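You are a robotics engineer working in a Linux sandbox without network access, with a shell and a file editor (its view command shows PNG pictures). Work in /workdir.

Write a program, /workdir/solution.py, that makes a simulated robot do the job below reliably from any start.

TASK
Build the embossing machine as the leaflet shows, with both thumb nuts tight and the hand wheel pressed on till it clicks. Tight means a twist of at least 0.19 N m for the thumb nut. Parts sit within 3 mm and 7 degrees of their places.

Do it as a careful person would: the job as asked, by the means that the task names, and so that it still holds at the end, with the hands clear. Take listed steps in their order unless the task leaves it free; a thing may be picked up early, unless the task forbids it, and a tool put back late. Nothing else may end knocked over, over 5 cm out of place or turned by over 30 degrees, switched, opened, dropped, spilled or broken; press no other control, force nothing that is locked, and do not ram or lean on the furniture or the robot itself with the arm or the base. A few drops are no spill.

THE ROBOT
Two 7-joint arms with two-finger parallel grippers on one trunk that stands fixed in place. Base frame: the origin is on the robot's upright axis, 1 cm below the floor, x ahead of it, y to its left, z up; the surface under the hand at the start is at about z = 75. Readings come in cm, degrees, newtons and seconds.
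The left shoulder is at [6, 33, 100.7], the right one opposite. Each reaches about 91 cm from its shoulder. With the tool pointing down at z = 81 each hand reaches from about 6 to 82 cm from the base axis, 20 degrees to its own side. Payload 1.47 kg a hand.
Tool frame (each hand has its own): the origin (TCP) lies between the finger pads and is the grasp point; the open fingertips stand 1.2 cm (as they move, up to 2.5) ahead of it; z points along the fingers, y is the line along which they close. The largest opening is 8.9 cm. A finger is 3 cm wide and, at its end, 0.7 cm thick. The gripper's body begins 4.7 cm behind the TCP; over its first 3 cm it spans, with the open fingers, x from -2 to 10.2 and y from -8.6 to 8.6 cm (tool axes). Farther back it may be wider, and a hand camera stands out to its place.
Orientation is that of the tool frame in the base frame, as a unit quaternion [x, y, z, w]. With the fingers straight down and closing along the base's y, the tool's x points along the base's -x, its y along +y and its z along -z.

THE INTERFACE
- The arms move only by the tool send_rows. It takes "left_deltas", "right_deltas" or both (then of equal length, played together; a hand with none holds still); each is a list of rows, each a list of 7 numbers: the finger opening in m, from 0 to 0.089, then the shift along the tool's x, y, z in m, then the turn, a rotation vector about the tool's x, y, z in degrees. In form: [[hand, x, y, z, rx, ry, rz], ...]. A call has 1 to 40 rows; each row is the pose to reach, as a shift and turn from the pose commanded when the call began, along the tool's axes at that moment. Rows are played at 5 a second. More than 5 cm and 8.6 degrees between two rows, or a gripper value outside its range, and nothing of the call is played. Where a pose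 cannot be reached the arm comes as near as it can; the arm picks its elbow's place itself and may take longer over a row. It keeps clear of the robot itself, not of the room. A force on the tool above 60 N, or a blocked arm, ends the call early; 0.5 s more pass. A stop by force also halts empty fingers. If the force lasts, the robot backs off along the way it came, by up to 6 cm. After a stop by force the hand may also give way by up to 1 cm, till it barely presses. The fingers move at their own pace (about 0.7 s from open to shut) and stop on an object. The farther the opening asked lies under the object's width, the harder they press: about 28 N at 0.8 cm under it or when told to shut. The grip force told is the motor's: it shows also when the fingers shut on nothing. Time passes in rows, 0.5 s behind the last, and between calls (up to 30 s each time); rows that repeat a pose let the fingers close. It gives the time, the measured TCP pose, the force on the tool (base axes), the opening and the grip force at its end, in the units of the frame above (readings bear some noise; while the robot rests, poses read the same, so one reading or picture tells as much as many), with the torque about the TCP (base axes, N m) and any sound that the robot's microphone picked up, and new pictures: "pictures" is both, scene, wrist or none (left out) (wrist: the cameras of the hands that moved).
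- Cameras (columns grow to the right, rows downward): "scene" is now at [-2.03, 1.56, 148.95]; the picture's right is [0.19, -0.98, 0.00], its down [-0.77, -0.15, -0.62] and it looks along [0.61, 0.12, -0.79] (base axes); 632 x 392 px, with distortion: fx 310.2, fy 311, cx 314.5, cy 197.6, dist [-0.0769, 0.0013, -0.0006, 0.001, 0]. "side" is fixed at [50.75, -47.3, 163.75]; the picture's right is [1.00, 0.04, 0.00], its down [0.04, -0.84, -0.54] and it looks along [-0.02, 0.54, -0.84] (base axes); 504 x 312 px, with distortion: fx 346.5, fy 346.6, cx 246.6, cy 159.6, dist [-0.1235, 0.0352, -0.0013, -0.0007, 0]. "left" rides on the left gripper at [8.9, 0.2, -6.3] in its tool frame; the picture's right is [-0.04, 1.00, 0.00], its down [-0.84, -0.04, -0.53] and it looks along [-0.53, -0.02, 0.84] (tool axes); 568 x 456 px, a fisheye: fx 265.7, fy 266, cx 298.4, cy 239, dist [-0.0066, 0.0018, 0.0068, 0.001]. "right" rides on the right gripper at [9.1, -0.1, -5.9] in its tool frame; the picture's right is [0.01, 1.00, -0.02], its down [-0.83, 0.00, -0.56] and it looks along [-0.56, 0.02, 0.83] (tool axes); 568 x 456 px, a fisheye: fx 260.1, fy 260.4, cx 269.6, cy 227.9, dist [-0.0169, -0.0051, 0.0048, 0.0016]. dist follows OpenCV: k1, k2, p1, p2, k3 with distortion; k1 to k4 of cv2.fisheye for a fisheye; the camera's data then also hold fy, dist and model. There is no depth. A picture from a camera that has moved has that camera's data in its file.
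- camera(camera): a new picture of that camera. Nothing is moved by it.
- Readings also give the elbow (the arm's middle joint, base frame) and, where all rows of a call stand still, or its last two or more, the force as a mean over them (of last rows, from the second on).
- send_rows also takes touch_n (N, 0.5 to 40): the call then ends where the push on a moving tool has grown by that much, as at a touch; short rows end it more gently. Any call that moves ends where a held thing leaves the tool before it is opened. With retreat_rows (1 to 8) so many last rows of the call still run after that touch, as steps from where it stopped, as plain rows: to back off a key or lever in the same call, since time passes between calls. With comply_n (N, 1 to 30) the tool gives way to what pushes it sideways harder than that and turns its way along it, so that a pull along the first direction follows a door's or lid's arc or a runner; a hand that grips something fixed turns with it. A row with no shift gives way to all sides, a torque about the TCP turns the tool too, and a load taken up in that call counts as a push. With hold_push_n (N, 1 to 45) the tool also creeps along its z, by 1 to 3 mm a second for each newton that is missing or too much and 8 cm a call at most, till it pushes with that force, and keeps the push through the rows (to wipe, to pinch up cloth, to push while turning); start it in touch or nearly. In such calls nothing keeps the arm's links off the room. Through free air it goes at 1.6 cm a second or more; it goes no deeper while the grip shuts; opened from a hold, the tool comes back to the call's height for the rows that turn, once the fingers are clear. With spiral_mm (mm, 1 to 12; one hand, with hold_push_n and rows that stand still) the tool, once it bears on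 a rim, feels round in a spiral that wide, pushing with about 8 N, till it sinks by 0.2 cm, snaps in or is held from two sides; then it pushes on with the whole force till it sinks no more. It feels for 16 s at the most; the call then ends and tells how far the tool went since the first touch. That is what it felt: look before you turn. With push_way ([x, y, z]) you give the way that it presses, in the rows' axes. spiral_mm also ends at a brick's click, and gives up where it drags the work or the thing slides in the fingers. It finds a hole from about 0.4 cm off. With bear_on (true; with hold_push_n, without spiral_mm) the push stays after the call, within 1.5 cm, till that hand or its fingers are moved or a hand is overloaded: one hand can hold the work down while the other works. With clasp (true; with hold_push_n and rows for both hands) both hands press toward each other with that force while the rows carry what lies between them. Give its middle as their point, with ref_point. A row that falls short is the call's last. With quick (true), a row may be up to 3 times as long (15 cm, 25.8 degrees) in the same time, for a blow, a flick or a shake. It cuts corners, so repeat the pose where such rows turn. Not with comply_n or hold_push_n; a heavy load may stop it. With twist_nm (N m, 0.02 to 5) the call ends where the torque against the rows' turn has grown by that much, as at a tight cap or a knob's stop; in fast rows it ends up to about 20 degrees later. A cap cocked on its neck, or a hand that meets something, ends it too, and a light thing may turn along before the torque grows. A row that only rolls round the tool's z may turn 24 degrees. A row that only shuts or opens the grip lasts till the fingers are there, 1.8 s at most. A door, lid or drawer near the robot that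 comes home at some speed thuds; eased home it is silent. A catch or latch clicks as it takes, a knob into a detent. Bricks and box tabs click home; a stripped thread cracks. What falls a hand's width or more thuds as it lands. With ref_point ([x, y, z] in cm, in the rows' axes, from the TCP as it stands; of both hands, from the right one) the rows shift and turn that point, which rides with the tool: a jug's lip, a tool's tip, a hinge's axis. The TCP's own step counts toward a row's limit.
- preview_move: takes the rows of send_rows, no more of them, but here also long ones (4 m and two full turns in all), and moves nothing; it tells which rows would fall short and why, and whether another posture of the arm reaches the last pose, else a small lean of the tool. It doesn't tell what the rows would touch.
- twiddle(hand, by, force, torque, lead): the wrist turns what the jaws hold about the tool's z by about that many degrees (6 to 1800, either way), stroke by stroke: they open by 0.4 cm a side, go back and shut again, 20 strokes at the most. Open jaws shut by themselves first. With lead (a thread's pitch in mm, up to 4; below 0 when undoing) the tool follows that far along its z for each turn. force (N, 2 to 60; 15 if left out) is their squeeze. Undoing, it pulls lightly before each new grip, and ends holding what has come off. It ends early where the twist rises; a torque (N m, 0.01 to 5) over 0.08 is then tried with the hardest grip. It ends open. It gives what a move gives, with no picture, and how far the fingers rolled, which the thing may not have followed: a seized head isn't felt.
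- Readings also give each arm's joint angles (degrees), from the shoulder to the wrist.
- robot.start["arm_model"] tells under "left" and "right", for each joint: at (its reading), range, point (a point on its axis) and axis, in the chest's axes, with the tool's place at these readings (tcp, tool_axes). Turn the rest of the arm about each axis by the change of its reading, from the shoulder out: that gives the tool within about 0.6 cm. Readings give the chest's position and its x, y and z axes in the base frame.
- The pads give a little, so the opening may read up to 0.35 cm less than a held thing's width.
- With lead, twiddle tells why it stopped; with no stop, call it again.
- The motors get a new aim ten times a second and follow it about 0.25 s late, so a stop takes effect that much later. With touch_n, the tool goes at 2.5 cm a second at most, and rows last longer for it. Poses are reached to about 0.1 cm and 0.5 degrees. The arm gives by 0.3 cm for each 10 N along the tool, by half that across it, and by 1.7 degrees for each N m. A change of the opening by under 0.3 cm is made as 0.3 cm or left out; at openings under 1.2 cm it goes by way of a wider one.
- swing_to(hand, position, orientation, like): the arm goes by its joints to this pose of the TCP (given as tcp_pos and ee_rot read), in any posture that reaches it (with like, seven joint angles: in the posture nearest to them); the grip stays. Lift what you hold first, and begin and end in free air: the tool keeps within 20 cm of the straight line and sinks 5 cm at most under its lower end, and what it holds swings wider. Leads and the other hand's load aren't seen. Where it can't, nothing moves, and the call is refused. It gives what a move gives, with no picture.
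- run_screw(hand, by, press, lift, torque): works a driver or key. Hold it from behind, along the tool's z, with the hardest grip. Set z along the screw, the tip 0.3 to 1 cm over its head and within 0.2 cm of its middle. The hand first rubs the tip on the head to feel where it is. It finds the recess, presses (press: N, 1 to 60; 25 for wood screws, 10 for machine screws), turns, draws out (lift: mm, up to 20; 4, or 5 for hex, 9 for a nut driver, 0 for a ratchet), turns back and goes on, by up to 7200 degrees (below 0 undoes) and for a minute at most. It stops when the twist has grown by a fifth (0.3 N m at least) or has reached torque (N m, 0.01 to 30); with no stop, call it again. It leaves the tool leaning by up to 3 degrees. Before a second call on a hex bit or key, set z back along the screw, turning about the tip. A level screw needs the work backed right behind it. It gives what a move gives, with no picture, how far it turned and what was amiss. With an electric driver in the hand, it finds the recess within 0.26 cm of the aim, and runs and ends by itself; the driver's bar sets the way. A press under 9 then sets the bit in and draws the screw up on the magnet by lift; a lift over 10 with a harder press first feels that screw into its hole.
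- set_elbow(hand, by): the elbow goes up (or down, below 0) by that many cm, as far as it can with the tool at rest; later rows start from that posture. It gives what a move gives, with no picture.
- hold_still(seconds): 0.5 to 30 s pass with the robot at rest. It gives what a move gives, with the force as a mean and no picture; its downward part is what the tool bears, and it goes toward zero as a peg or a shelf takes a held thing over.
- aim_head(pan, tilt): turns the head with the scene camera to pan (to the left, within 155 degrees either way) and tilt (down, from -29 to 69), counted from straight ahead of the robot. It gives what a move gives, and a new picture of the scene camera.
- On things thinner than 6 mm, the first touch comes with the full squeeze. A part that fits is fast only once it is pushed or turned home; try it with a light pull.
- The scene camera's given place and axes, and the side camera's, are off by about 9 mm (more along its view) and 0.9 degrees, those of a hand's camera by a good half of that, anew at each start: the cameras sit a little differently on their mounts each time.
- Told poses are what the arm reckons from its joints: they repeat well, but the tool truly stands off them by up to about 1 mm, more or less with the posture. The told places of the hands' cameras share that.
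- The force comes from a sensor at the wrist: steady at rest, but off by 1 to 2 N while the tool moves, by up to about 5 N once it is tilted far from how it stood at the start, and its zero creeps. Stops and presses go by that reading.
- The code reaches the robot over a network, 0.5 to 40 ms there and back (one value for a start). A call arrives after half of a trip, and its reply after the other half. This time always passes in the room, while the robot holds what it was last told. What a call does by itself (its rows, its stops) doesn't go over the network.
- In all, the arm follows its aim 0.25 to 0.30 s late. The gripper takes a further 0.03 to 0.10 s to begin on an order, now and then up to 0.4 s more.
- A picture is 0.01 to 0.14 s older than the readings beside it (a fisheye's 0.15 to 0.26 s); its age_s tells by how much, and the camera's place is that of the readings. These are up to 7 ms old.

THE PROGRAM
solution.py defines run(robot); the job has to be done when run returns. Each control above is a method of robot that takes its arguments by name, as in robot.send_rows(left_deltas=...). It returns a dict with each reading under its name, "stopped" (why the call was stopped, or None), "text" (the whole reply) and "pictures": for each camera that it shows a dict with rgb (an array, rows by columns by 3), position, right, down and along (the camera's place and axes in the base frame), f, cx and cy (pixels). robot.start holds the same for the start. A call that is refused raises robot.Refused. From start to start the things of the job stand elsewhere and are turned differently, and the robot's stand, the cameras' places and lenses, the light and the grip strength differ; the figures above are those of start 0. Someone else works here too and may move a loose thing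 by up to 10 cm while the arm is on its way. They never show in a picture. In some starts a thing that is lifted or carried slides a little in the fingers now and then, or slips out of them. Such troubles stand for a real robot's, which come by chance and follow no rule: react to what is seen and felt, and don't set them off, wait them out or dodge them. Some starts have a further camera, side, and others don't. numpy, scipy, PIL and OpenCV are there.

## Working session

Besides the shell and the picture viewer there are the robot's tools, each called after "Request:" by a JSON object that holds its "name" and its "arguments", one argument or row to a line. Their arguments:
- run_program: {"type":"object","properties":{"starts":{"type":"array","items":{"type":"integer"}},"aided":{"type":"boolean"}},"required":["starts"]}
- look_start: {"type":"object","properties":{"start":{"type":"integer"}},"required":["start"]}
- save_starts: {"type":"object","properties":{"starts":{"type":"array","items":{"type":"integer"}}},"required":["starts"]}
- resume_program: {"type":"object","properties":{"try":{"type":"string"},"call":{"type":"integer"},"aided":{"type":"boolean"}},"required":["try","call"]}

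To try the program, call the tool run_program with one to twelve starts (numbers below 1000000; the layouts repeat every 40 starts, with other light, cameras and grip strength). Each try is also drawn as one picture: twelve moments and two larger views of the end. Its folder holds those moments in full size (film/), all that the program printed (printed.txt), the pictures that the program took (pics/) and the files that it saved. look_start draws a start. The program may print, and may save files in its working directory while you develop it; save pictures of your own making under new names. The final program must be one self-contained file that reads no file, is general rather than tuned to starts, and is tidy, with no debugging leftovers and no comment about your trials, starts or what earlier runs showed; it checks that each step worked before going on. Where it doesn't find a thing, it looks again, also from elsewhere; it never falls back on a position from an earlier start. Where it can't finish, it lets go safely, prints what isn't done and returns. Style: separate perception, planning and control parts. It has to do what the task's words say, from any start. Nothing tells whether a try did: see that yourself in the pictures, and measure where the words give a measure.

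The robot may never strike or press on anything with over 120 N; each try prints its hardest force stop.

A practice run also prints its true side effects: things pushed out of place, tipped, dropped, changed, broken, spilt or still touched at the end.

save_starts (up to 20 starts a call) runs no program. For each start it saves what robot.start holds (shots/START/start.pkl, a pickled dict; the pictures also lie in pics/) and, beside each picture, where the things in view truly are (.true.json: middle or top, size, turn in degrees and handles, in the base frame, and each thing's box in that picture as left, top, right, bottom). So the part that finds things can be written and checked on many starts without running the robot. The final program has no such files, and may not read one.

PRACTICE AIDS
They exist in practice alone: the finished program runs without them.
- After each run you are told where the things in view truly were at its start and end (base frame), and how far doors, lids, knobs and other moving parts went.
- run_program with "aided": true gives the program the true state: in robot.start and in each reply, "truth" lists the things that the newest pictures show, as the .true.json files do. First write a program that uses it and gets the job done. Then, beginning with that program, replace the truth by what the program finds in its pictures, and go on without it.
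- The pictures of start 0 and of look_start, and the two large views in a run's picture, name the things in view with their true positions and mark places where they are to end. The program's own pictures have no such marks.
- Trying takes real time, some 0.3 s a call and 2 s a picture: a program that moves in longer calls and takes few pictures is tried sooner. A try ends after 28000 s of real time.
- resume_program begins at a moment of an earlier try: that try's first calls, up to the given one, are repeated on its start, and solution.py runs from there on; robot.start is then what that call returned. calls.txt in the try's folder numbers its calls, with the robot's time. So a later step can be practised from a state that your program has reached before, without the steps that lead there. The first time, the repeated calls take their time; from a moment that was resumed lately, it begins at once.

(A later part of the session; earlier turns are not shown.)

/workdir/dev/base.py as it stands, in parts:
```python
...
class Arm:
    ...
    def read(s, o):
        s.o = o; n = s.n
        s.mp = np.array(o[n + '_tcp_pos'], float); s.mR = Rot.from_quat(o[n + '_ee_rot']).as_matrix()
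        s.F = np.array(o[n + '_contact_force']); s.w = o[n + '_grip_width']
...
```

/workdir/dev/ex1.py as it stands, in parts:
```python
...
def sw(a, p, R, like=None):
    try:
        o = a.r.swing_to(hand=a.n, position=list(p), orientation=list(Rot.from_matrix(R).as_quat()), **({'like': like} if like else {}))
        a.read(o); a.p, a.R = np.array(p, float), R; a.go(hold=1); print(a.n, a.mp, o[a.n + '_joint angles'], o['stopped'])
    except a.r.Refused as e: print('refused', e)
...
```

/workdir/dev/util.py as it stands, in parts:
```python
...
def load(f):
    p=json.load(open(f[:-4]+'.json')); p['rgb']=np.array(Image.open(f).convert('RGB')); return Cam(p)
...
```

View /workdir/dev/m.png

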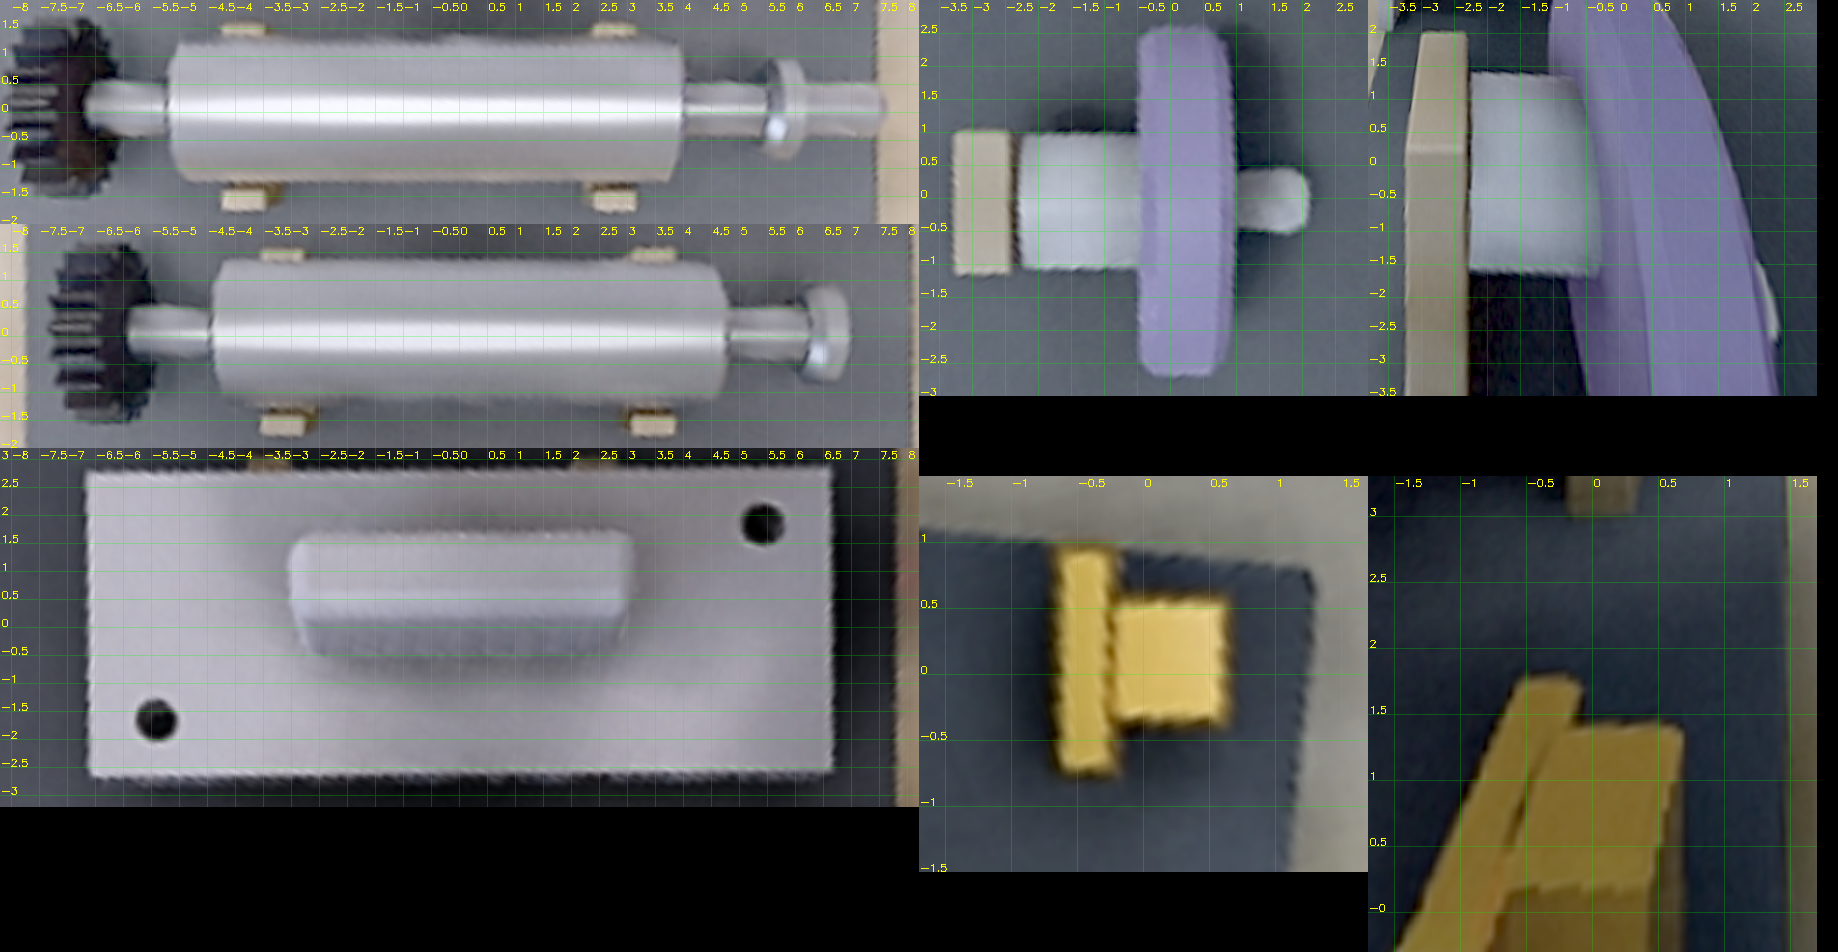

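```bash
cd /workdir; mkdir -p src; cat > src/a_geometry.py <<'E'
"""Builds the embossing machine from its kit, in the order of the leaflet.

Lengths are in cm, angles in degrees, poses are 4 x 4 matrices in the base frame.
The machine's own axes: x along the rollers from the gears to the hand wheel, y along the feed, z up.
"""
import itertools
from functools import lru_cache

import cv2
import numpy as np
from scipy import ndimage
from scipy.spatial import ConvexHull
from scipy.spatial.transform import Rotation

# =====================================================================================================
# Geometry: poses, solids and the shapes of the kit
# =====================================================================================================

inv = np.linalg.inv
norm = np.linalg.norm


def shift(x=0.0, y=0.0, z=0.0):
    pose = np.eye(4)
    pose[:3, 3] = x, y, z
    return pose


def turn(axis, degrees):
    i, j = {"x": (1, 2), "y": (2, 0), "z": (0, 1)}[axis]
    c, s = np.cos(np.radians(degrees)), np.sin(np.radians(degrees))
    pose = np.eye(4)
    pose[i, i], pose[i, j], pose[j, i], pose[j, j] = c, -s, s, c
    return pose


def from_step(step):
    """The pose of a shift and a rotation vector."""
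    pose = shift(*step[:3])
    pose[:3, :3] = cv2.Rodrigues(np.radians(np.asarray(step[3:6], float)))[0]
    return pose


def to_step(pose):
    return np.r_[pose[:3, 3], Rotation.from_matrix(pose[:3, :3]).as_rotvec(degrees=True)]


def gap(a, b):
    """Distance and angle between two poses."""
    step = to_step(inv(a) @ b)
    return norm(step[:3]), norm(step[3:])


def between(a, b, share):
    return a @ from_step(share * to_step(inv(a) @ b))


def carry(pose, points):
    return np.asarray(points, float) @ pose[:3, :3].T + pose[:3, 3]


def heading(pose):
    return np.degrees(np.arctan2(pose[1, 0], pose[0, 0]))


def wrap(degrees, period=360.0):
    return (degrees + period / 2) % period - period / 2


def unit(vectors):
    return vectors / (norm(vectors, axis=-1, keepdims=True) + 1e-12)


def box(xs, ys, zs):
    return np.array(list(itertools.product(xs, ys, zs)), float)


def lathe(axis, profile, centre=(0.0, 0.0), sides=24):
    """Corners of a convex solid of revolution; the profile lists (place along the axis, radius)."""
    angles = 2 * np.pi * np.arange(sides) / sides
    rings = np.array([(h, centre[0] + r * np.cos(a), centre[1] + r * np.sin(a)) for h, r in profile for a in angles])
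    return rings if axis == "x" else rings[:, [1, 2, 0]]


class Shape:
    """A union of convex solids, with points along its edges for matching against pictures."""

    def __init__(self, solids, spacing, holes=()):
        self.solids = solids
        self.corners = np.vstack(solids)
        self.low, self.high = self.corners.min(0), self.corners.max(0)
        self.middle, self.radius = (self.low + self.high) / 2, norm(self.high - self.low) / 2
        hulls = [ConvexHull(corners) for corners in solids]
        faces = [np.unique(hull.equations.round(6), axis=0) for hull in hulls]
        self.faces = np.vstack(faces).astype(np.float32)
        self.first_face = np.cumsum([0] + [len(f) for f in faces[:-1]])
        edges = np.vstack([self._edge_points(hull, spacing) for hull in hulls])
        edges = np.vstack([edges[self._is_crease(edges)]] + [self._rim_points(*hole) for hole in holes])
        self.points, self.tangents, self.side_a, self.side_b = edges.transpose(1, 0, 2)
        self.sharp = (self.side_a * self.side_b).sum(1) < np.cos(np.radians(33))

    @staticmethod
    def _edge_points(hull, spacing):
        rows = []
        for face, (corners, neighbours) in enumerate(zip(hull.simplices, hull.neighbors)):
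            for k, other in enumerate(neighbours):
                side_a, side_b = hull.equations[face, :3], hull.equations[other, :3]
                if other > face and side_a @ side_b < 0.9999:
                    a, b = hull.points[np.delete(corners, k)]
                    count = max(1, round(norm(b - a) / spacing))
                    rows += [(a + (b - a) * (i + 0.5) / count, unit(b - a), side_a, side_b) for i in range(count)]
        return np.array(rows)

    def _is_crease(self, edges):
        """False for edges that are buried, or that are only the seam of two solids in a flat face."""
        points, tangents, side = edges[:, 0], edges[:, 1], edges[:, 2]
        across = np.cross(tangents, side)
        filled = sum(self.distance(points + 0.02 * (np.cos(a) * side + np.sin(a) * across)) < 0
                     for a in np.radians([-95, -85, 0, 85, 95, 180]))
        return (filled < 3) | (filled == 4) | (filled == 5)

    @staticmethod
    def _rim_points(centre, radius):
        up = np.array([0.0, 0.0, 1.0])
        spokes = [np.array([np.cos(a), np.sin(a), 0.0]) for a in np.arange(16) * np.pi / 8]
        return np.array([(centre + radius * spoke, np.cross(up, spoke), up, up - spoke) for spoke in spokes]) \
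            / np.array([1, 1, 1, np.sqrt(2)])[:, None]

    def distance(self, points):
        """How far points lie outside the shape at least; below zero inside."""
        heights = points.astype(np.float32) @ self.faces[:, :3].T + self.faces[:, 3]
        return np.maximum.reduceat(heights, self.first_face, axis=1).min(1)

    def blocks(self, points, eye):
        """Whether the shape lies between each point and the eye."""
        near = points.astype(np.float32) @ self.faces[:, :3].T + self.faces[:, 3]
        far = self.faces[:, :3] @ eye.astype(np.float32) + self.faces[:, 3]
        with np.errstate(divide="ignore", invalid="ignore"):
            crossing = near / (near - far)
        enter = np.maximum.reduceat(np.where(near > 0, np.where(far > 0, 2, crossing), 0), self.first_face, axis=1)
        leave = np.minimum.reduceat(np.where((near <= 0) & (far > 0), crossing, 1), self.first_face, axis=1)
        return (enter < leave).any(1)

    def edges_seen(self, eye):
        """Indices of the edge points that show from the eye."""
        toward = eye - self.points
        front_a, front_b = (toward * self.side_a).sum(1) > 0, (toward * self.side_b).sum(1) > 0
        index = np.flatnonzero(np.where(self.sharp, front_a | front_b, front_a ^ front_b))
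        lifted = self.points[index] + 0.03 * unit(toward[index]) + 0.003 * (self.side_a + self.side_b)[index]
        return index[~self.blocks(lifted, eye)]


class Body:
    """A shape at a place in the room."""

    def __init__(self, kind, pose, scale=1.0, shape=None):
        self.kind, self.pose, self.scale = kind, pose, scale
        self.shape = shape or kit_shape(kind)

    def at(self, pose):
        return Body(self.kind, pose, self.scale, self.shape)

    @property
    def placement(self):
        return self.pose @ np.diag([self.scale] * 3 + [1.0])

    @property
    def middle(self):
        return carry(self.placement, self.shape.middle)

    def distance(self, points):
        return self.scale * self.shape.distance(carry(inv(self.placement), points))

    def blocks(self, points, eye):
        back = inv(self.placement)
        return self.shape.blocks(carry(back, points), carry(back, eye))


E
cat > src/c_vision.py <<'E'
# =====================================================================================================
# Perception: pictures, and the matching of shapes against them
# =====================================================================================================

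class View:
    """One picture, with its lens and its camera's place."""

    def __init__(self, picture, tool=None, opening=None, mount_error=None):
        self.rgb = np.asarray(picture["rgb"], np.float32)
        self.focal = np.array([picture["f"], picture.get("fy", picture["f"])])
        self.centre = np.array([picture["cx"], picture["cy"]])
        self.fisheye = picture.get("model") == "fisheye"
        self.lens = np.asarray(picture.get("dist", np.zeros(5)), float)
        self.told = shift(*picture["position"])
        axes = np.array([picture["right"], picture["down"], picture["along"]], float).T
        self.told[:3, :3] = Rotation.from_matrix(axes).as_matrix()
        self.tool = tool
        self.hand = None if tool is None else Body("hand", tool, shape=hand_shape(round(opening, 1)))
        self.pads = None if tool is None else Body("pads", tool, shape=pads_shape(round(opening, 2)))
        self.correct(np.eye(4) if mount_error is None else mount_error)
        self.smooth = cv2.GaussianBlur(self.rgb, (0, 0), 0.6)
        self.usable = self._usable_pixels()
        self._edge_maps = {}

    def correct(self, mount_error):
        self.pose = self.told @ mount_error
        self.eye = self.pose[:3, 3]

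    def _usable_pixels(self):
        """All but the margin, and the black corners of a fisheye's picture."""
        usable = np.zeros(self.rgb.shape[:2], bool)
        usable[4:-4, 4:-4] = True
        if self.fisheye:
            rows, columns = np.indices(usable.shape)
            radius = np.hypot(columns - self.centre[0], rows - self.centre[1])
            usable &= radius < np.percentile(radius[self.smooth.max(2) > 30], 99.8) - 6
        return usable

    def _bend(self, angle):
        return angle * np.polyval(np.r_[self.lens[3::-1], 1.0], angle ** 2)

    def pixels_of_local(self, local):
        if self.fisheye:
            aside = np.hypot(local[..., 0], local[..., 1]) + 1e-12
            flat = local[..., :2] * (self._bend(np.arctan2(aside, local[..., 2])) / aside)[..., None]
        else:
            x, y = np.moveaxis(local[..., :2] / np.maximum(local[..., 2:], 1e-3), -1, 0)
            k1, k2, p1, p2, k3 = self.lens
            r2 = np.minimum(x * x + y * y, 3.0)
            radial = 1 + r2 * (k1 + r2 * (k2 + r2 * k3))
            flat = np.stack([x * radial + 2 * p1 * x * y + p2 * (r2 + 2 * x * x),
                             y * radial + 2 * p2 * x * y + p1 * (r2 + 2 * y * y)], -1)
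        return flat * self.focal + self.centre

    def pixels(self, points):
        return self.pixels_of_local((points - self.eye) @ self.pose[:3, :3])

    def rays(self, pixels):
        flat = (np.asarray(pixels, float) - self.centre) / self.focal
        if self.fisheye:
            bent = norm(flat, axis=-1, keepdims=True) + 1e-12
            angle = bent
            for _ in range(8):
                angle = angle + bent - self._bend(angle)
            local = np.concatenate([flat * np.sin(angle) / bent, np.cos(angle)], -1)
        else:
            flat = cv2.undistortPoints(flat.reshape(-1, 1, 2), np.eye(3), self.lens).reshape(flat.shape)
            local = unit(np.concatenate([flat, np.ones_like(flat[..., :1])], -1))
        return local @ self.pose[:3, :3].T

    def on_level(self, pixels, height):
        rays = self.rays(pixels)
        return self.eye + rays * (height - self.eye[2]) / np.minimum(rays[..., 2:], -1e-3)

    def cells(self, pixels):
        """Row and column indices of pixel places, held within the picture."""
        rows, columns = self.usable.shape
        return (np.clip(pixels[..., 1] + 0.5, 0, rows - 1).astype(int),
                np.clip(pixels[..., 0] + 0.5, 0, columns - 1).astype(int))

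    def colours(self, pixels):
        grid = pixels.astype(np.float32).reshape(len(pixels), -1, 2)
        return cv2.remap(self.smooth, grid, None, cv2.INTER_CUBIC).reshape(pixels.shape[:-1] + (3,))

    def shows(self, points, screens=()):
        """Whether points lie in the picture, and behind neither the hand nor any of the screens."""
        seen = self.usable[self.cells(self.pixels(points))]
        for screen in screens:
            toward = unit(points - self.eye)
            passing = norm(np.cross(toward, screen.middle - self.eye), axis=1) < screen.shape.radius * screen.scale
            index = np.flatnonzero(seen & passing)
            if len(index):
                seen[index] = ~screen.blocks(points[index] - 0.15 * toward[index], self.eye)
        return seen

    def outline(self, body, screens=()):
        """Indices, pixels and pixel normals of the body's edge points that this view shows."""
        placement = body.placement
        index = body.shape.edges_seen(carry(inv(placement), self.eye))
        screens = list(screens) + ([self.hand] if self.hand and body.kind != "pads" else [])
        index = index[self.shows(carry(placement, body.shape.points[index]), screens)]
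        pixels = self.pixels(carry(placement, body.shape.points[index]))
        ahead = self.pixels(carry(placement, body.shape.points[index] + 0.01 * body.shape.tangents[index]))
        return index, pixels, unit(ahead - pixels)[:, ::-1] * (1, -1)

    def edge_maps(self, spread):
        """Edge strength from 0 to 1 for eight directions, spread over so many pixels."""
        if spread not in self._edge_maps:
            soft = cv2.GaussianBlur(self.rgb, (0, 0), 1.0)
            dx, dy = (cv2.Sobel(soft, cv2.CV_32F, a, 1 - a, scale=0.125) for a in (1, 0))
            double = np.stack([(dx * dx - dy * dy).sum(2), 2 * (dx * dy).sum(2)], -1)
            energy = norm(double, axis=2)
            floor = (1.2 + 0.025 * soft.mean(2)) ** 2 + 0.7 * cv2.GaussianBlur(energy, (0, 0), 1.5)
            double *= (self.usable / (energy + floor))[..., None]
            maps = []
            for angle in np.arange(8) * np.pi / 4:
                strength = np.clip(1.5 * double @ np.float32([np.cos(angle), np.sin(angle)]), 0, 1) ** 2
                wide = cv2.dilate(cv2.blur(strength, (2, 2)), np.ones((2 * spread - 1,) * 2, np.uint8))
                maps.append((255 * cv2.GaussianBlur(wide, (0, 0), 0.5 * spread)).astype(np.uint8))
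            self._edge_maps[spread] = np.stack(maps)
        return self._edge_maps[spread]

    def nearest_edges(self, pixels, normals, reach):
        """For each pixel, how far along its normal a like-directed edge lies, and how clear that is (0 to 1)."""
        steps = np.arange(-reach - 1, reach + 1.01, 0.5)
        along = normals[:, ::-1] * (1, -1)
        patch = self.colours(pixels[:, None, None] + steps[:, None, None] * normals[:, None, None]
                             + np.array([-1.5, 0, 1.5])[:, None] * along[:, None, None])
        profile = patch.mean(2)
        slope = norm(profile[:, 2:] - profile[:, :-2], axis=2)
        skew = norm(patch[:, 2:-2, 2] - patch[:, 2:-2, 0], axis=2) / 3
        before, peak, after = slope[:, :-2], slope[:, 1:-1], slope[:, 2:]
        floor = 1.5 + 0.02 * profile[:, 2:-2].mean(2)
        merit = np.sqrt(peak / floor) * np.exp(-0.9 * (steps[2:-2] / reach) ** 2)
        merit *= (peak >= before) & (peak > after) & (peak > floor) & (skew < 0.6 * peak)
        best = np.arange(len(pixels)), merit.argmax(1)
        fraction = 0.5 * (before - after)[best] / np.minimum((before - 2 * peak + after)[best], -1e-6)
        clearness = np.clip((peak / floor)[best] / 3, 0, 1) * (merit[best] > 0)
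        return steps[2:-2][best[1]] + 0.5 * np.clip(fraction, -1, 1), clearness


def fit_edges(sightings, spreads, reaches, screens=()):
    """Finds the parameters under which modelled edges lie best on the edges in the pictures.

    sightings(parameters) lists (view, body). The parameters start at zero, and are expected within their
    spreads. Returns them, with the share of the edge points that found their edge.
    """
    spreads = np.asarray(spreads, float)
    free = np.flatnonzero(spreads)
    values, support = np.zeros(len(spreads)), 0.0
    for reach in reaches:
        nudged = [sightings(values + 1e-3 * np.eye(len(values))[k]) for k in free]
        slopes, misses, weights = [], [], []
        for n, (view, body) in enumerate(sightings(values)):
            index, pixels, normals = view.outline(body, screens)
            if len(index):
                miss, clearness = view.nearest_edges(pixels, normals, reach)
                moved = np.array([carry(other[n][1].placement, other[n][1].shape.points[index]) for other in nudged])
                slopes.append(((view.pixels(moved) - pixels) * normals).sum(2).T / 1e-3)
                misses.append(miss)
                weights.append(clearness)
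        if not slopes:
            return values, 0.0
        slopes, misses, weights = np.vstack(slopes), np.concatenate(misses), np.concatenate(weights)
        stiffness, change = 4 / spreads[free] ** 2, np.zeros(len(free))
        for tolerance in np.maximum(0.5, reach * np.array([0.6, 0.4, 0.3, 0.2, 0.2])):
            trust = weights / (1 + ((misses - slopes @ change) / tolerance) ** 2) ** 2
            change = np.linalg.solve(slopes.T * trust @ slopes + np.diag(stiffness),
                                     slopes.T * trust @ misses - stiffness * values[free])
        values[free] += change
        support = ((abs(misses - slopes @ change) < 1.0) & (weights > 0)).sum() / max(len(misses), 20)
    return values, support


def nudge(body, step):
    """The body shifted and turned about its middle, by a step in its own axes."""
    middle = body.shape.middle * body.scale
    return body.at(body.pose @ shift(*middle) @ from_step(step) @ shift(*-middle))


def refine(body, views, spreads, reaches=(5, 3, 2, 2), screens=()):
    """The body moved onto its edges in the views, and the share of its edges found."""
    step, support = fit_edges(lambda step: [(view, nudge(body, step)) for view in views], spreads, reaches, screens)
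    return nudge(body, step), support


def sweep(body, views, shifts, pitch, screens=()):
    """The best match of the body's edges among some shifts a pitch apart: its score, and the body there."""
    scores, count = np.zeros(len(shifts)), 0
    for view in views:
        index, _, normals = view.outline(body, screens)
        keep = np.unique(np.linspace(0, len(index) - 1, 80).astype(int)) if len(index) else []
        if len(keep) < 8:
            continue
        spread = int(np.clip(round(0.6 * pitch * view.focal[0] / norm(body.middle - view.eye)), 1, 6))
        directions = np.round(np.arctan2(normals[keep, 1], normals[keep, 0]) * 8 / np.pi).astype(int) % 8
        cells = view.cells(view.pixels(carry(body.placement, body.shape.points[index[keep]]) + shifts[:, None]))
        maps = view.edge_maps(spread)
        scores += (maps[(directions, *cells)] - 0.4 * maps[((directions + 4) % 8, *cells)]).sum(1) / 255
        count += len(keep)
    best = scores.argmax()
    return scores[best] / max(count, 30), body.at(shift(*shifts[best]) @ body.pose)


def grid(extent, pitch, heights=(0.0,)):
    line = pitch * np.arange(-round(extent / pitch), round(extent / pitch) + 1)
    return box(line, line, heights)


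E
cat > dev/dims.py <<'E'
# parametric shapes for measuring
def finger_tip(opening): return np.sqrt(5.5**2-(opening/2-0.9)**2)-3.0
def mk_hand(w):
    t=finger_tip(w); S=[np.vstack([box((-2.4,2.4),(-5.1,5.1),(-4.7,)),box((-3.8,3.8),(-4.6,4.6),(-15,))])]
    for k in (-1,1):
        y=lambda *a:k*(w/2+np.array(a))
        S+=[box((-1.55,1.55),y(-.05,.7),(t-4.1,t+.05)),box((-1.55,1.55),y(.3,1.35),(t-4.5,t-1.0)),
            np.vstack([box((-1.6,1.6),y(.3,1.4),(t-4,)),box((-1.6,1.6),(k*1.2,k*(w/2+4.6)),(t-7,))])]
    return Shape(S,1.)
hand_shape=lru_cache(None)(mk_hand)
def pads_solids(d,w):
    t=finger_tip(w)+d['tip']; S=[]
    for k in (-1,1):
        y=lambda *a:k*(w/2+np.array(a))
        S+=[box((-d['hx'],d['hx']),y(d['y0'],d['y1']),(t-d['len'],t)),box((-d['hx2'],d['hx2']),y(.3,d['y2']),(t-d['len']+.01,t-d['back']))]
    return S,()
PADS=dict(tip=0,hx=1.5,y0=0,y1=.62,len=3.9,hx2=1.3,y2=1.25,back=1.1)
pads_shape=lru_cache(None)(lambda w:Shape(pads_solids(PADS,w)[0],.15))
FRAME=dict(bx=7.2,by=8.7,bz=1.6,ui=5.1,uo=5.9,uy=2.5,top=10.2,sl=.52,sb=4.3,cw=.25,ch=.4,sx=5.45,sy=1.75,sr=.25,st=11.8,px=4.15,p0=2.8,p1=8.1,rw=.3,rh=.4)
def frame_solids(d):
    g=type('d',(),d); S=[box((-g.bx,g.bx),(-g.by,g.by),(0,g.bz))]
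    for a in (-1,1):
        xs=(a*g.ui,a*g.uo); S.append(box(xs,(-g.uy,g.uy),(g.bz,g.sb)))
        for b in (-1,1):
            S.append(np.array([(x,b*y,z) for x in xs for y,z in ((g.sl,g.sb),(g.uy,g.sb),(g.uy,g.top),(g.sl+g.cw,g.top),(g.sl,g.top-g.ch))]))
            S.append(box((b*g.px,b*(g.px+g.rw)),(a*g.p0,a*g.p1),(g.bz,g.bz+g.rh)))
        S.append(lathe('z',((g.top,g.sr),(g.st-.2,g.sr),(g.st,.1)),(a*g.sx,a*g.sy),12))
        for y0,y1 in ((g.p0-g.rw,g.p0),(g.p1,g.p1+g.rw)): S.append(box((-g.px-g.rw,g.px+g.rw),(a*y0,a*y1),(g.bz,g.bz+g.rh)))
    return S,()
ROLL=dict(bl=4.5,br=1.25,jr=.45,g0=6.05,g1=6.65,gr=1.4,c0=6.05,c1=6.55,cr=.8,end=8.25)
def roller_solids(d):
    g=type('d',(),d); c=lambda a,b,r,n=24:lathe('x',((a,r),(b,r)),sides=n)
    return [c(-g.bl,g.bl,g.br,32),c(-6.75,g.end,g.jr,16),c(-g.g1,-g.g0,g.gr),c(g.c0,g.c1,g.cr)],()
BRIDGE=dict(x=6.6,y=2.7,t=.5,hx=2.7,hy=.65,hz=2.5,r=.3,ox=5.42,oy=1.75,orr=.36)
def bridge_solids(d):
    g=type('d',(),d)
    return [box((-g.x,g.x),(-g.y,g.y),(0,g.t)),box((-g.hx,g.hx),(-g.hy,g.hy),(g.t,g.hz))],[(np.array([a*g.ox,a*g.oy,g.t]),g.orr) for a in (-1,1)]
BLOCK=dict(x=.675,f=-.225,fy=.9,ty=.47,h=1.95,th=1.95,fb=0.)
def block_solids(d):
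    g=type('d',(),d); return [box((-g.x,g.f),(-g.fy,g.fy),(g.fb,g.h)),box((g.f,g.x),(-g.ty,g.ty),(0,g.th))],()
WHEEL=dict(h0=-2.25,hr=1.0,d0=-.45,d1=.75,r=2.6,c=.2,k1=2.25,kr=.45,ko=1.8)
def wheel_solids(d):
    g=type('d',(),d); return [lathe('x',((g.h0,g.hr),(g.d0,g.hr))),lathe('x',((g.d0,g.r-g.c),(g.d0+g.c,g.r),(g.d1-g.c,g.r),(g.d1,g.r-g.c)),sides=40),lathe('x',((g.d1,g.kr),(g.k1,g.kr)),(0,-g.ko),12)],()
PLAT=dict(x=4,y=2.5,h=4,t=.4,l=.4)
def plat_solids(d):
    g=type('d',(),d); return [box((-g.x,g.x),(-g.y,g.y),(g.h-g.t,g.h))]+[box((a*g.x,a*(g.x-g.l)),(-g.y,g.y),(0,g.h-g.t)) for a in (-1,1)],()
NUT=dict(r=1.35,h=1.5,o=.3)
def nut_solids(d):
    g=type('d',(),d); return [lathe('z',((0,g.r),(g.h,g.r)),sides=10)],[(np.array([0,0,g.h]),g.o)]
import copy
class Param:
    """shape whose sample points follow the dims linearly"""
    def __init__(s,fn,d,keys,spacing):
        S,H=fn(d); s.shape=Shape(S,spacing,H); V=np.vstack(S); P=s.shape.points; T=s.shape.tangents
        nh=16*len(H); own=np.concatenate([[i]*len(v) for i,v in enumerate(S)]); W=np.zeros((len(P)-nh,len(V)))
        for i in range(len(P)-nh):
            r=V-P[i]; t=r@T[i]; on=norm(r-t[:,None]*T[i],axis=1)<1e-6; best=None
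            for o in set(own[on]):
                k=np.flatnonzero(on&(own==o))
                if len(k)>=2 and t[k].min()<0<t[k].max() and (best is None or np.ptp(t[k])<best[0]): best=(np.ptp(t[k]),k[t[k].argmin()],k[t[k].argmax()])
            L,a,b=best; W[i,a]=t[b]/L; W[i,b]=-t[a]/L
        s.J=[]
        for k in keys:
            S2,H2=fn({**d,k:d[k]+.01}); s.J.append((np.vstack([W@np.vstack(S2)]+[Shape._rim_points(*h)[:,0] for h in H2])-P)/.01)
        s.J=np.array(s.J).reshape(len(keys),len(P),3)
    def __call__(s,x):
        c=copy.copy(s.shape); c.points=s.shape.points+np.tensordot(x,s.J,1); return c
E
cat > dev/viz.py <<'E'
import json,glob,pickle,time,sys
from PIL import Image
np.set_printoptions(precision=3,suppress=True,linewidth=170)
def loadpic(f):
    p=json.load(open(f[:-4]+'.json')); p['rgb']=np.array(Image.open(f).convert('RGB')); return p
def tile(ims,cols):
    h=max(i.shape[0] for i in ims);w=max(i.shape[1] for i in ims)
    W=np.zeros((h*((len(ims)+cols-1)//cols),w*cols,3),np.uint8)
    for k,i in enumerate(ims): W[h*(k//cols):h*(k//cols)+i.shape[0],w*(k%cols):w*(k%cols)+i.shape[1]]=i
    return W
def save(a,f='/workdir/dev/m.png'): Image.fromarray(a).save(f)
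def draw(v,bodies,size=450,screens=(),gamma=1.3,focus=None,half=None,dots=True):
    outs=[v.outline(b,screens)[1] for b in bodies]
    if focus=='all': c=np.array(v.rgb.shape[1::-1])/2; h=c[0]
    elif focus is not None: c=v.pixels(np.asarray(focus,float)); h=half
    else:
        P=outs[0] if len(outs[0]) else np.array([[0,0],[568,456.]]); c=(P.min(0)+P.max(0))/2; h=half or np.ptp(P,axis=0).max()/2+10
    k=size/(2*h); sg=-1 if v.fisheye else 1
    M=np.array([[sg*k,0,size/2-sg*k*c[0]],[0,sg*k,size/2-sg*k*c[1]]])
    im=cv2.warpAffine((255*(v.rgb/255)**(1/gamma)).astype(np.uint8),M,(size,size),flags=cv2.INTER_CUBIC)
    for n,P in enumerate(outs if dots else []):
        for p in P@M[:,:2].T+M[:,2]:
            if k>1.5: cv2.circle(im,(int(p[0]*16),int(p[1]*16)),14,[(0,255,0),(255,0,0),(0,255,255),(255,255,0)][n%4],-1,cv2.LINE_AA,4)
            elif 0<=p[0]<size-1 and 0<=p[1]<size-1: im[int(p[1]+.5),int(p[0]+.5)]=[(0,255,0),(255,0,0),(0,255,255),(255,255,0)][n%4]
    return im
def truth(s):
    th={}
    for f in glob.glob(f'/workdir/shots/{s}/pics/*.true.json'):
        for t in json.load(open(f))['things']: th[(t['name'],tuple(t['centre']))]=t
    return list(th.values())
E
cat > dev/fit1.py <<'E'
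for f in ('src/a_geometry.py','src/c_vision.py','dev/dims.py','dev/viz.py'): exec(open('/workdir/'+f).read())
st=pickle.load(open('shots/20/start.pkl','rb')); cal=pickle.load(open('dev/cal_006_start20.pkl','rb'))
def mount(h):
    T=shift(*st[h+'_tcp_pos']); T[:3,:3]=Rotation.from_quat(st[h+'_ee_rot']).as_matrix(); return inv(T)@View(st['pictures'][h]).told
MT={h:mount(h) for h in cal}
def V(f,w=8.88):
    h='left' if 'left' in f else 'right'; p=loadpic(f); v=View(p,View(p).told@inv(MT[h]),w,from_step(cal[h])); v.h=h; v.w=w; return v
R6=lambda *ns:[V(glob.glob(f'runs/006_start20/pics/{n:03d}_*.png')[0]) for n in ns]
def seen(v,body,step): # body as it would have to stand for the uncorrected view
    return body.at(v.pose@inv(from_step(step))@inv(v.pose)@body.pose)
if __name__=='__main__':
    vs=R6(1,2,3,5,6,11,12,30,32,33,34)
    T=shift(58.2,-6.6,74.4)@turn('z',-73); s=1.04; d=dict(FRAME); keys=[k for k in d if k not in ('by',)]
    Ts={h:T for h in cal}
    for it in range(4):
        P=Param(frame_solids,d,keys,.3)
        def sight(x):
            sh=P(x[25:]); out=[]
            for v in vs:
                o=0 if v.h=='left' else 12
                out.append((v,seen(v,Body('frame',Ts[v.h]@from_step(x[o:o+6]),s+x[24],sh),x[o+6:o+12])))
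            return out
        t=time.time()
        x,sup=fit_edges(sight,([1,1,1,.1,.1,3]+[1]*6)*2+[.05]+[0 if it==0 else .3]*len(keys),(6,4,3,2) if it<2 else (2,2))
        for h,o in (('left',0),('right',12)):
            Ts[h]=Ts[h]@from_step(x[o:o+6]); cal[h]=to_step(from_step(cal[h])@from_step(x[o+6:o+12])); print(h,to_step(Ts[h]),cal[h])
        for v in vs: v.correct(from_step(cal[v.h]))
        s+=x[24]
        for k,e in zip(keys,x[25:]): d[k]=round(float(d[k]+e),3)
        print(sup,s,time.time()-t)
    print(d); pickle.dump(cal,open('dev/cal2.pkl','wb'))
    sh=Shape(frame_solids(d)[0],.3)
    save(tile([draw(v,[Body('frame',Ts[v.h],s,sh),v.pads],600,half=200) for v in [vs[i] for i in (0,2,4,7,9,10)]],3))
E
python3 dev/fit1.py
```

```text
left [ 58.192  -6.57   74.708   0.028  -0.019 -73.279] [-0.65  -0.032 -0.125  0.564 -0.266 -0.733]
right [ 58.168  -6.646  74.377  -0.036  -0.014 -73.785] [ 0.093  0.366  1.106 -0.29  -0.359  0.156]
0.6058103745965018 1.0320801935149206 0.5553121566772461
left [ 58.154  -6.584  74.705   0.006   0.023 -73.404] [-0.723 -0.125 -0.078  0.421 -0.181 -0.63 ]
right [ 58.152  -6.643  74.558  -0.039  -0.038 -73.555] [-0.04   0.447  1.105 -0.3    0.03   0.104]
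0.7969933854479856 1.028252535047988 0.5312595367431641
left [ 58.159  -6.582  74.745   0.001   0.026 -73.404] [-0.724 -0.144 -0.072  0.369 -0.176 -0.651]
right [ 58.155  -6.643  74.588  -0.027  -0.041 -73.455] [-0.044  0.447  1.103 -0.307  0.058  0.016]
0.7945205479452054 1.0302651070995275 0.280886173248291
left [ 58.164  -6.577  74.754   0.023   0.026 -73.369] [-0.717 -0.142 -0.078  0.365 -0.189 -0.673]
right [ 58.157  -6.644  74.601  -0.017  -0.054 -73.574] [-0.038  0.458  1.094 -0.274  0.017  0.1  ]
0.7941371865138681 1.0285609260341253 0.2982006072998047
{'bx': 7.209, 'by': 8.7, 'bz': 1.522, 'ui': 5.071, 'uo': 5.865, 'uy': 2.619, 'top': 9.942, 'sl': 0.557, 'sb': 3.893, 'cw': 0.203, 'ch': 0.339, 'sx': 5.469, 'sy': 1.722, 'sr': 0.304, 'st': 11.729, 'px': 4.122, 'p0': 2.855, 'p1': 8.069, 'rw': 0.313, 'rh': 0.507}
```

View /workdir/dev/m.png

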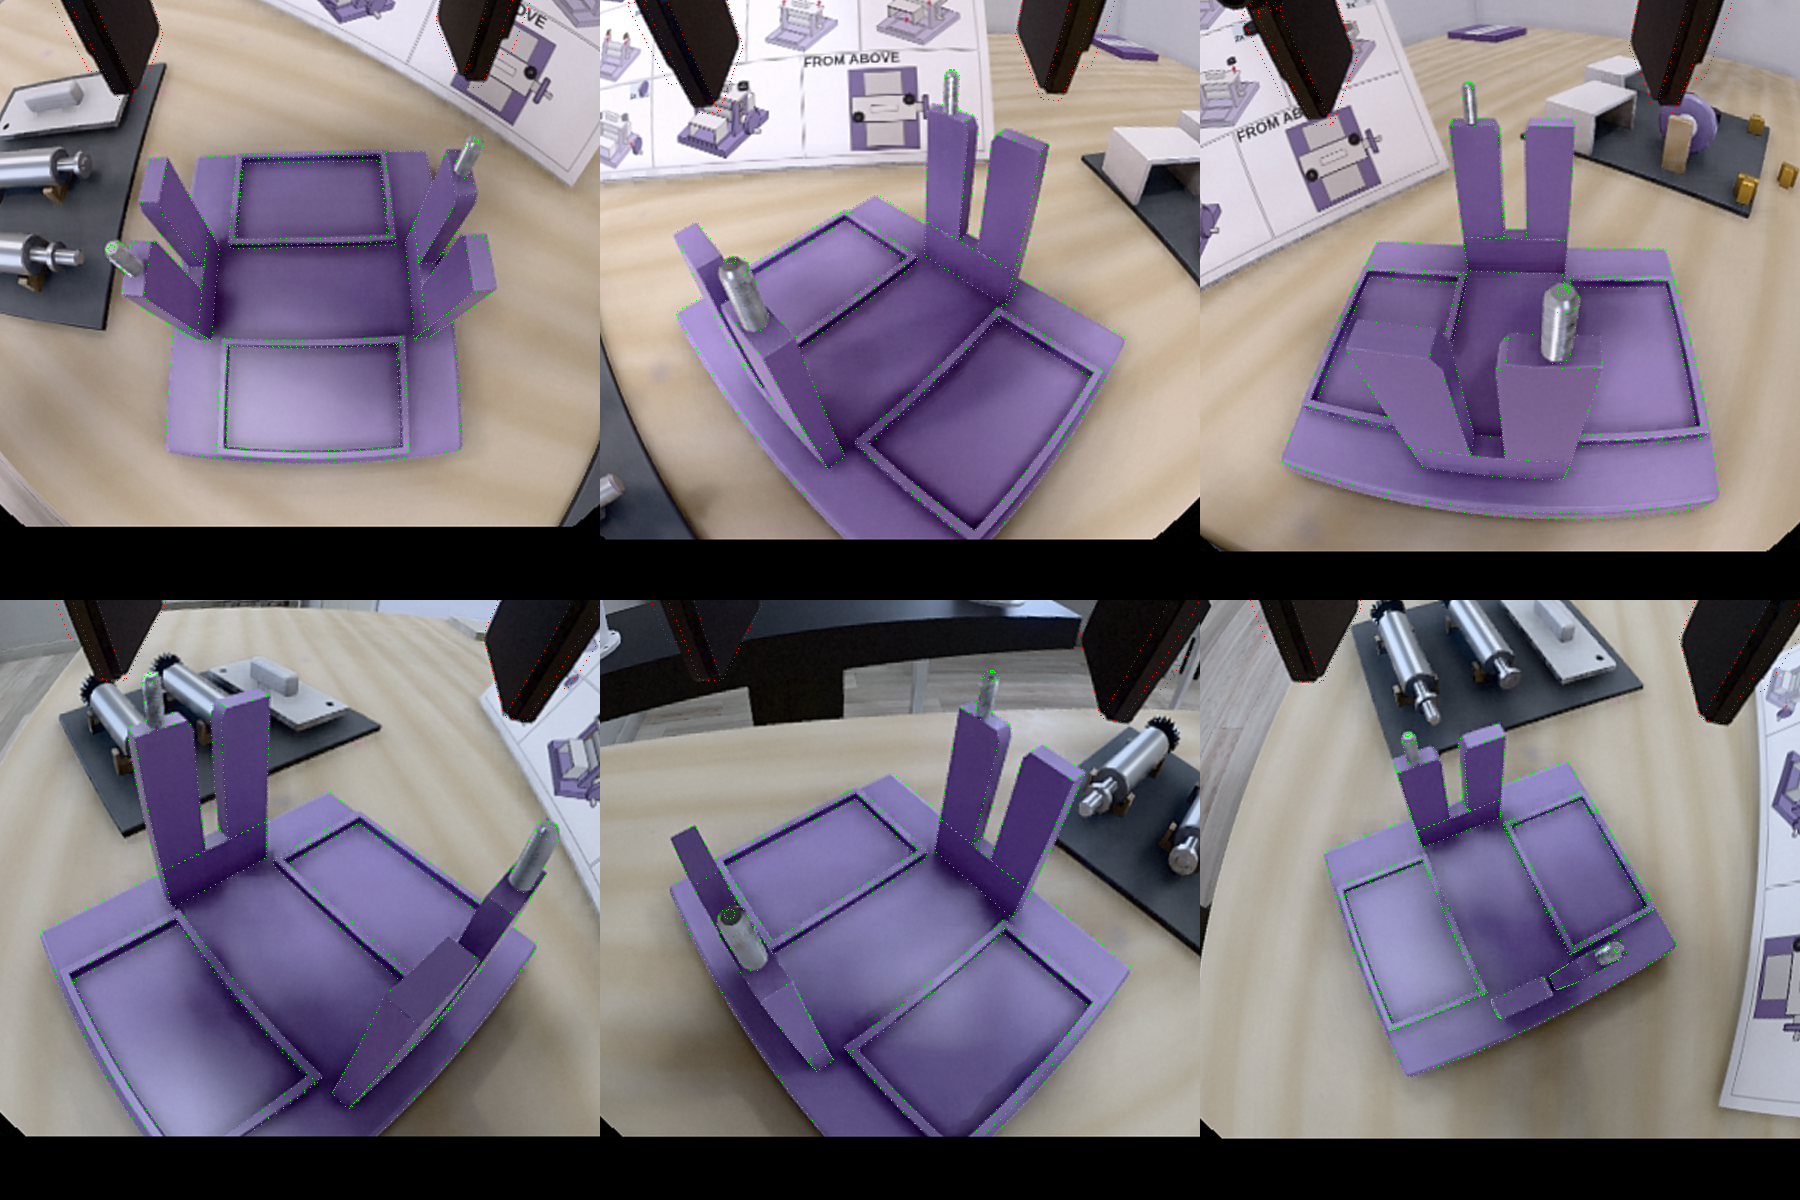

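```bash
cd /workdir; sed -i 's/np.sin(a) \* across)) < 0$/np.sin(a) * across)) < 1e-4/' src/a_geometry.py; ls runs/008_start20/pics/*left.png; cat > dev/fit2.py <<'E'
exec(open('dev/fit1.py').read().split("if __name__")[0])
cal.update(pickle.load(open('dev/cal2.pkl','rb')))
fs=sorted(glob.glob('runs/008_start20/pics/*left.png'))[1:]
vs=[V(f,w) for f,w in zip(fs,(8.88,6,4,2.6,1.4))]+R6(14,18,36,42,48,54)
d=dict(PADS); keys=['y0','y1','len','hx2','y2','back']
for it in range(4):
    P={w:Param(lambda d:pads_solids(d,w),d,keys,.15) for w in set(v.w for v in vs)}
    def sight(x):
        return [(v,seen(v,Body('pads',v.tool,1,P[v.w](x[12:])),x[:6] if v.h=='left' else x[6:12])) for v in vs]
    x,sup=fit_edges(sight,([1]*3+[.01]*3)*2+[0 if it==0 else .3]*len(keys),(8,6,4,3,2) if it<2 else (2,2))
    for h,o in (('left',0),('right',6)):
        cal[h]=to_step(from_step(cal[h])@from_step(x[o:o+6])); print(h,cal[h])
    for v in vs: v.correct(from_step(cal[v.h]))
    for k,e in zip(keys,x[12:]): d[k]=round(float(d[k]+e),3)
    print(sup,d)
ims=[]
for v in [vs[i] for i in (0,2,4,7)]:
    for k in (1,-1):
        ims.append(draw(v,[Body('pads',v.tool,1,Shape(pads_solids(d,v.w)[0],.15))],450,gamma=2.2,focus=carry(v.tool,[0,k*(v.w/2+.5),finger_tip(v.w)-2.2]),half=70))
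save(tile(ims,4))
E
python3 dev/fit2.py
```

```text
runs/008_start20/pics/000_left.png
runs/008_start20/pics/007_left.png
runs/008_start20/pics/008_left.png
runs/008_start20/pics/009_left.png
runs/008_start20/pics/010_left.png
runs/008_start20/pics/012_left.png
runs/008_start20/pics/013_left.png
left [-0.739 -0.203 -0.085  0.365 -0.189 -0.673]
right [-0.061  0.495  1.167 -0.273  0.017  0.099]
0.44053322224536556 {'tip': 0, 'hx': 1.5, 'y0': 0.0, 'y1': 0.62, 'len': 3.9, 'hx2': 1.3, 'y2': 1.25, 'back': 1.1}
left [-0.75  -0.3    0.062  0.365 -0.19  -0.673]
right [-0.059  0.488  1.167 -0.273  0.016  0.099]
0.7588457574716593 {'tip': 0, 'hx': 1.5, 'y0': 0.004, 'y1': 0.768, 'len': 3.725, 'hx2': 0.939, 'y2': 1.349, 'back': 1.1}
left [-0.749 -0.301  0.055  0.365 -0.19  -0.674]
right [-0.059  0.485  1.162 -0.273  0.016  0.098]
0.612697663441114 {'tip': 0, 'hx': 1.5, 'y0': 0.006, 'y1': 0.773, 'len': 3.723, 'hx2': 0.875, 'y2': 1.374, 'back': 1.054}
left [-0.75  -0.3    0.055  0.365 -0.191 -0.674]
right [-0.058  0.484  1.162 -0.273  0.016  0.097]
0.6106615897191814 {'tip': 0, 'hx': 1.5, 'y0': 0.006, 'y1': 0.774, 'len': 3.723, 'hx2': 0.865, 'y2': 1.379, 'back': 1.048}Traceback (most recent call last):
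  File "/workdir/dev/fit2.py", line 19, in <module>
    ims.append(draw(v,[Body('pads',v.tool,1,Shape(pads_solids(d,v.w)[0],.15))],450,gamma=2.2,focus=carry(v.tool,[0,k*(v.w/2+.5),finger_tip(v.w)-2.2]),half=70))
               ~~~~^^^^^^^^^^^^^^^^^^^^^^^^^^^^^^^^^^^^^^^^^^^^^^^^^^^^^^^^^^^^^^^^^^^^^^^^^^^^^^^^^^^^^^^^^^^^^^^^^^^^^^^^^^^^^^^^^^^^^^^^^^^^^^^^^^^^^^^^^^^
  File "<string>", line 14, in draw
ValueError: The truth value of an array with more than one element is ambiguous. Use a.any() or a.all()
```

View /workdir/dev/m.png

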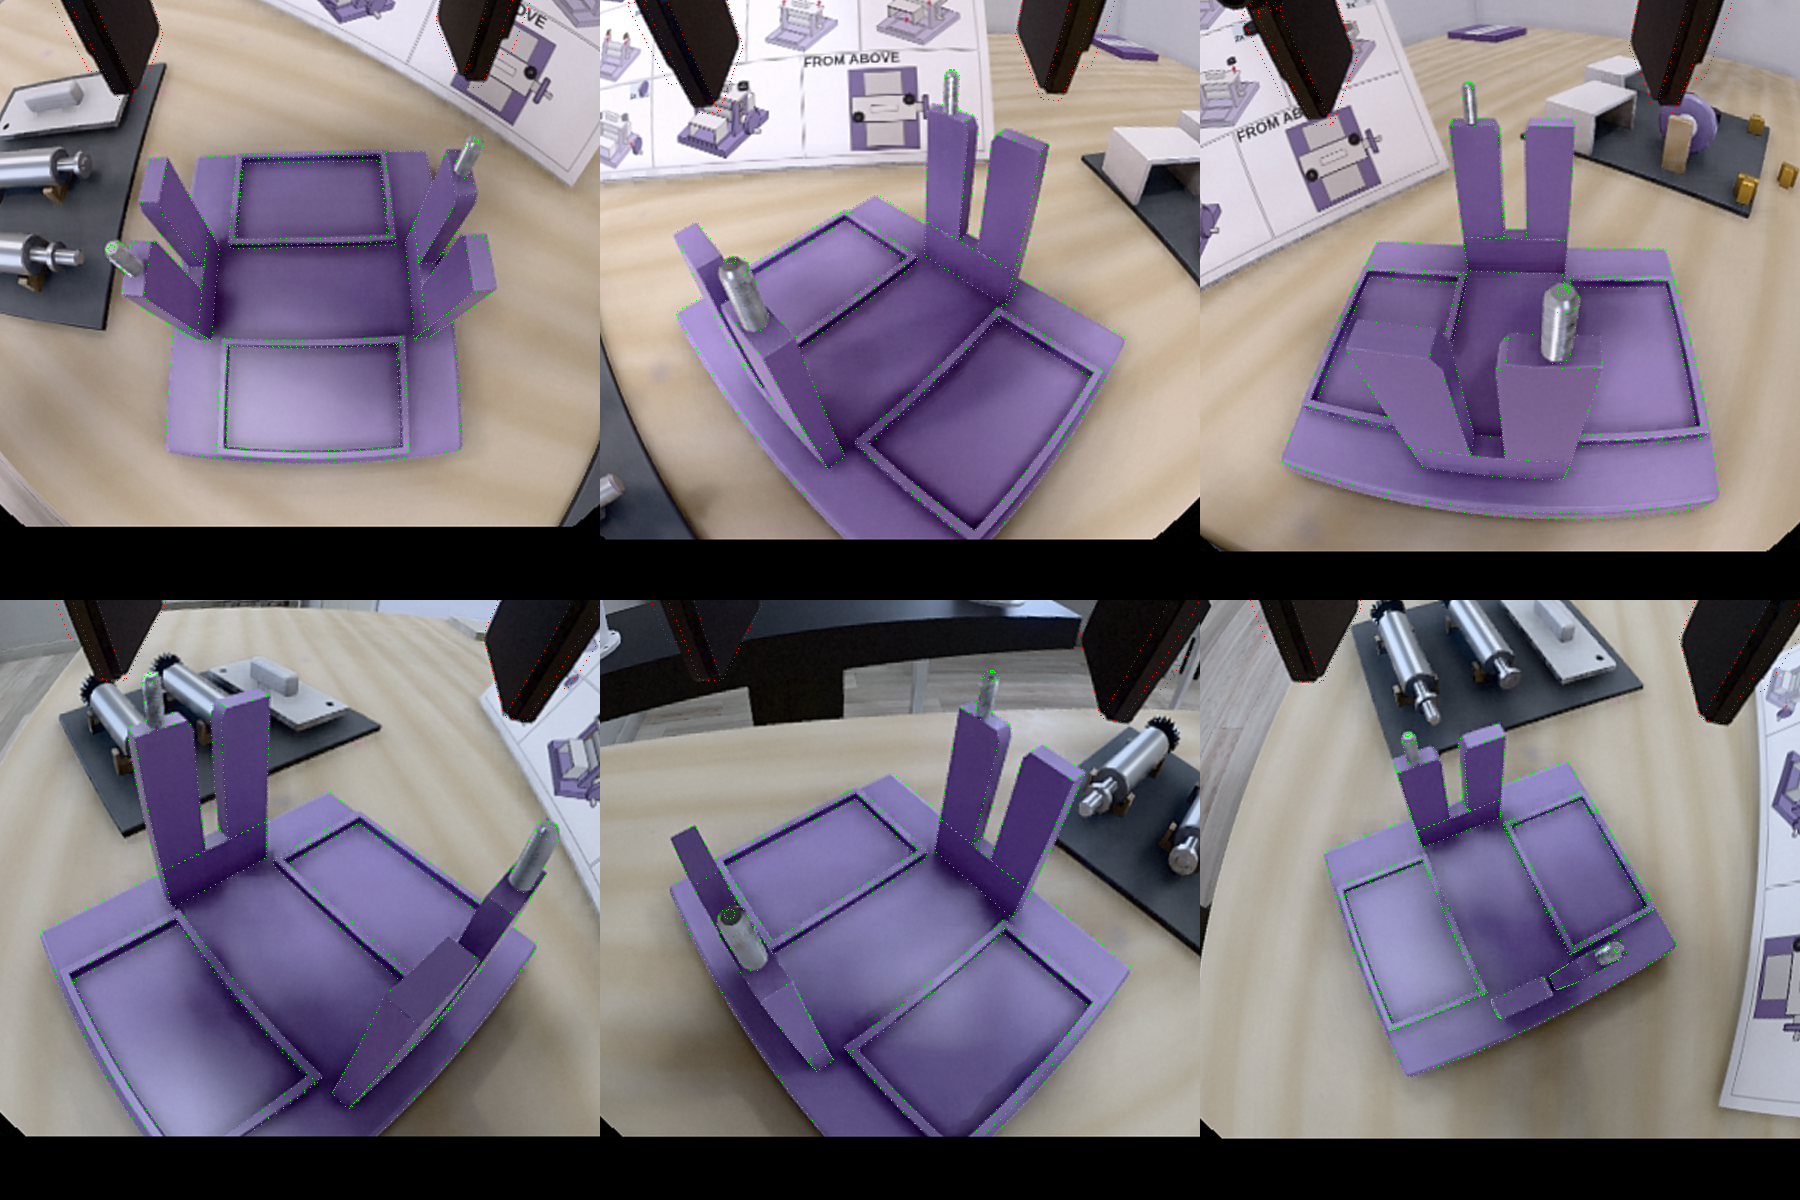

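```bash
cd /workdir; rm dev/m.png; sed -i "s/if focus=='all'/if isinstance(focus,str)/" dev/viz.py; sed -i 's/,450,gamma=2.2/,380,gamma=2.2/' dev/fit2.py; python3 dev/fit2.py | tail -1
```

```text
0.6106615897191814 {'tip': 0, 'hx': 1.5, 'y0': 0.006, 'y1': 0.774, 'len': 3.723, 'hx2': 0.865, 'y2': 1.379, 'back': 1.048}
```

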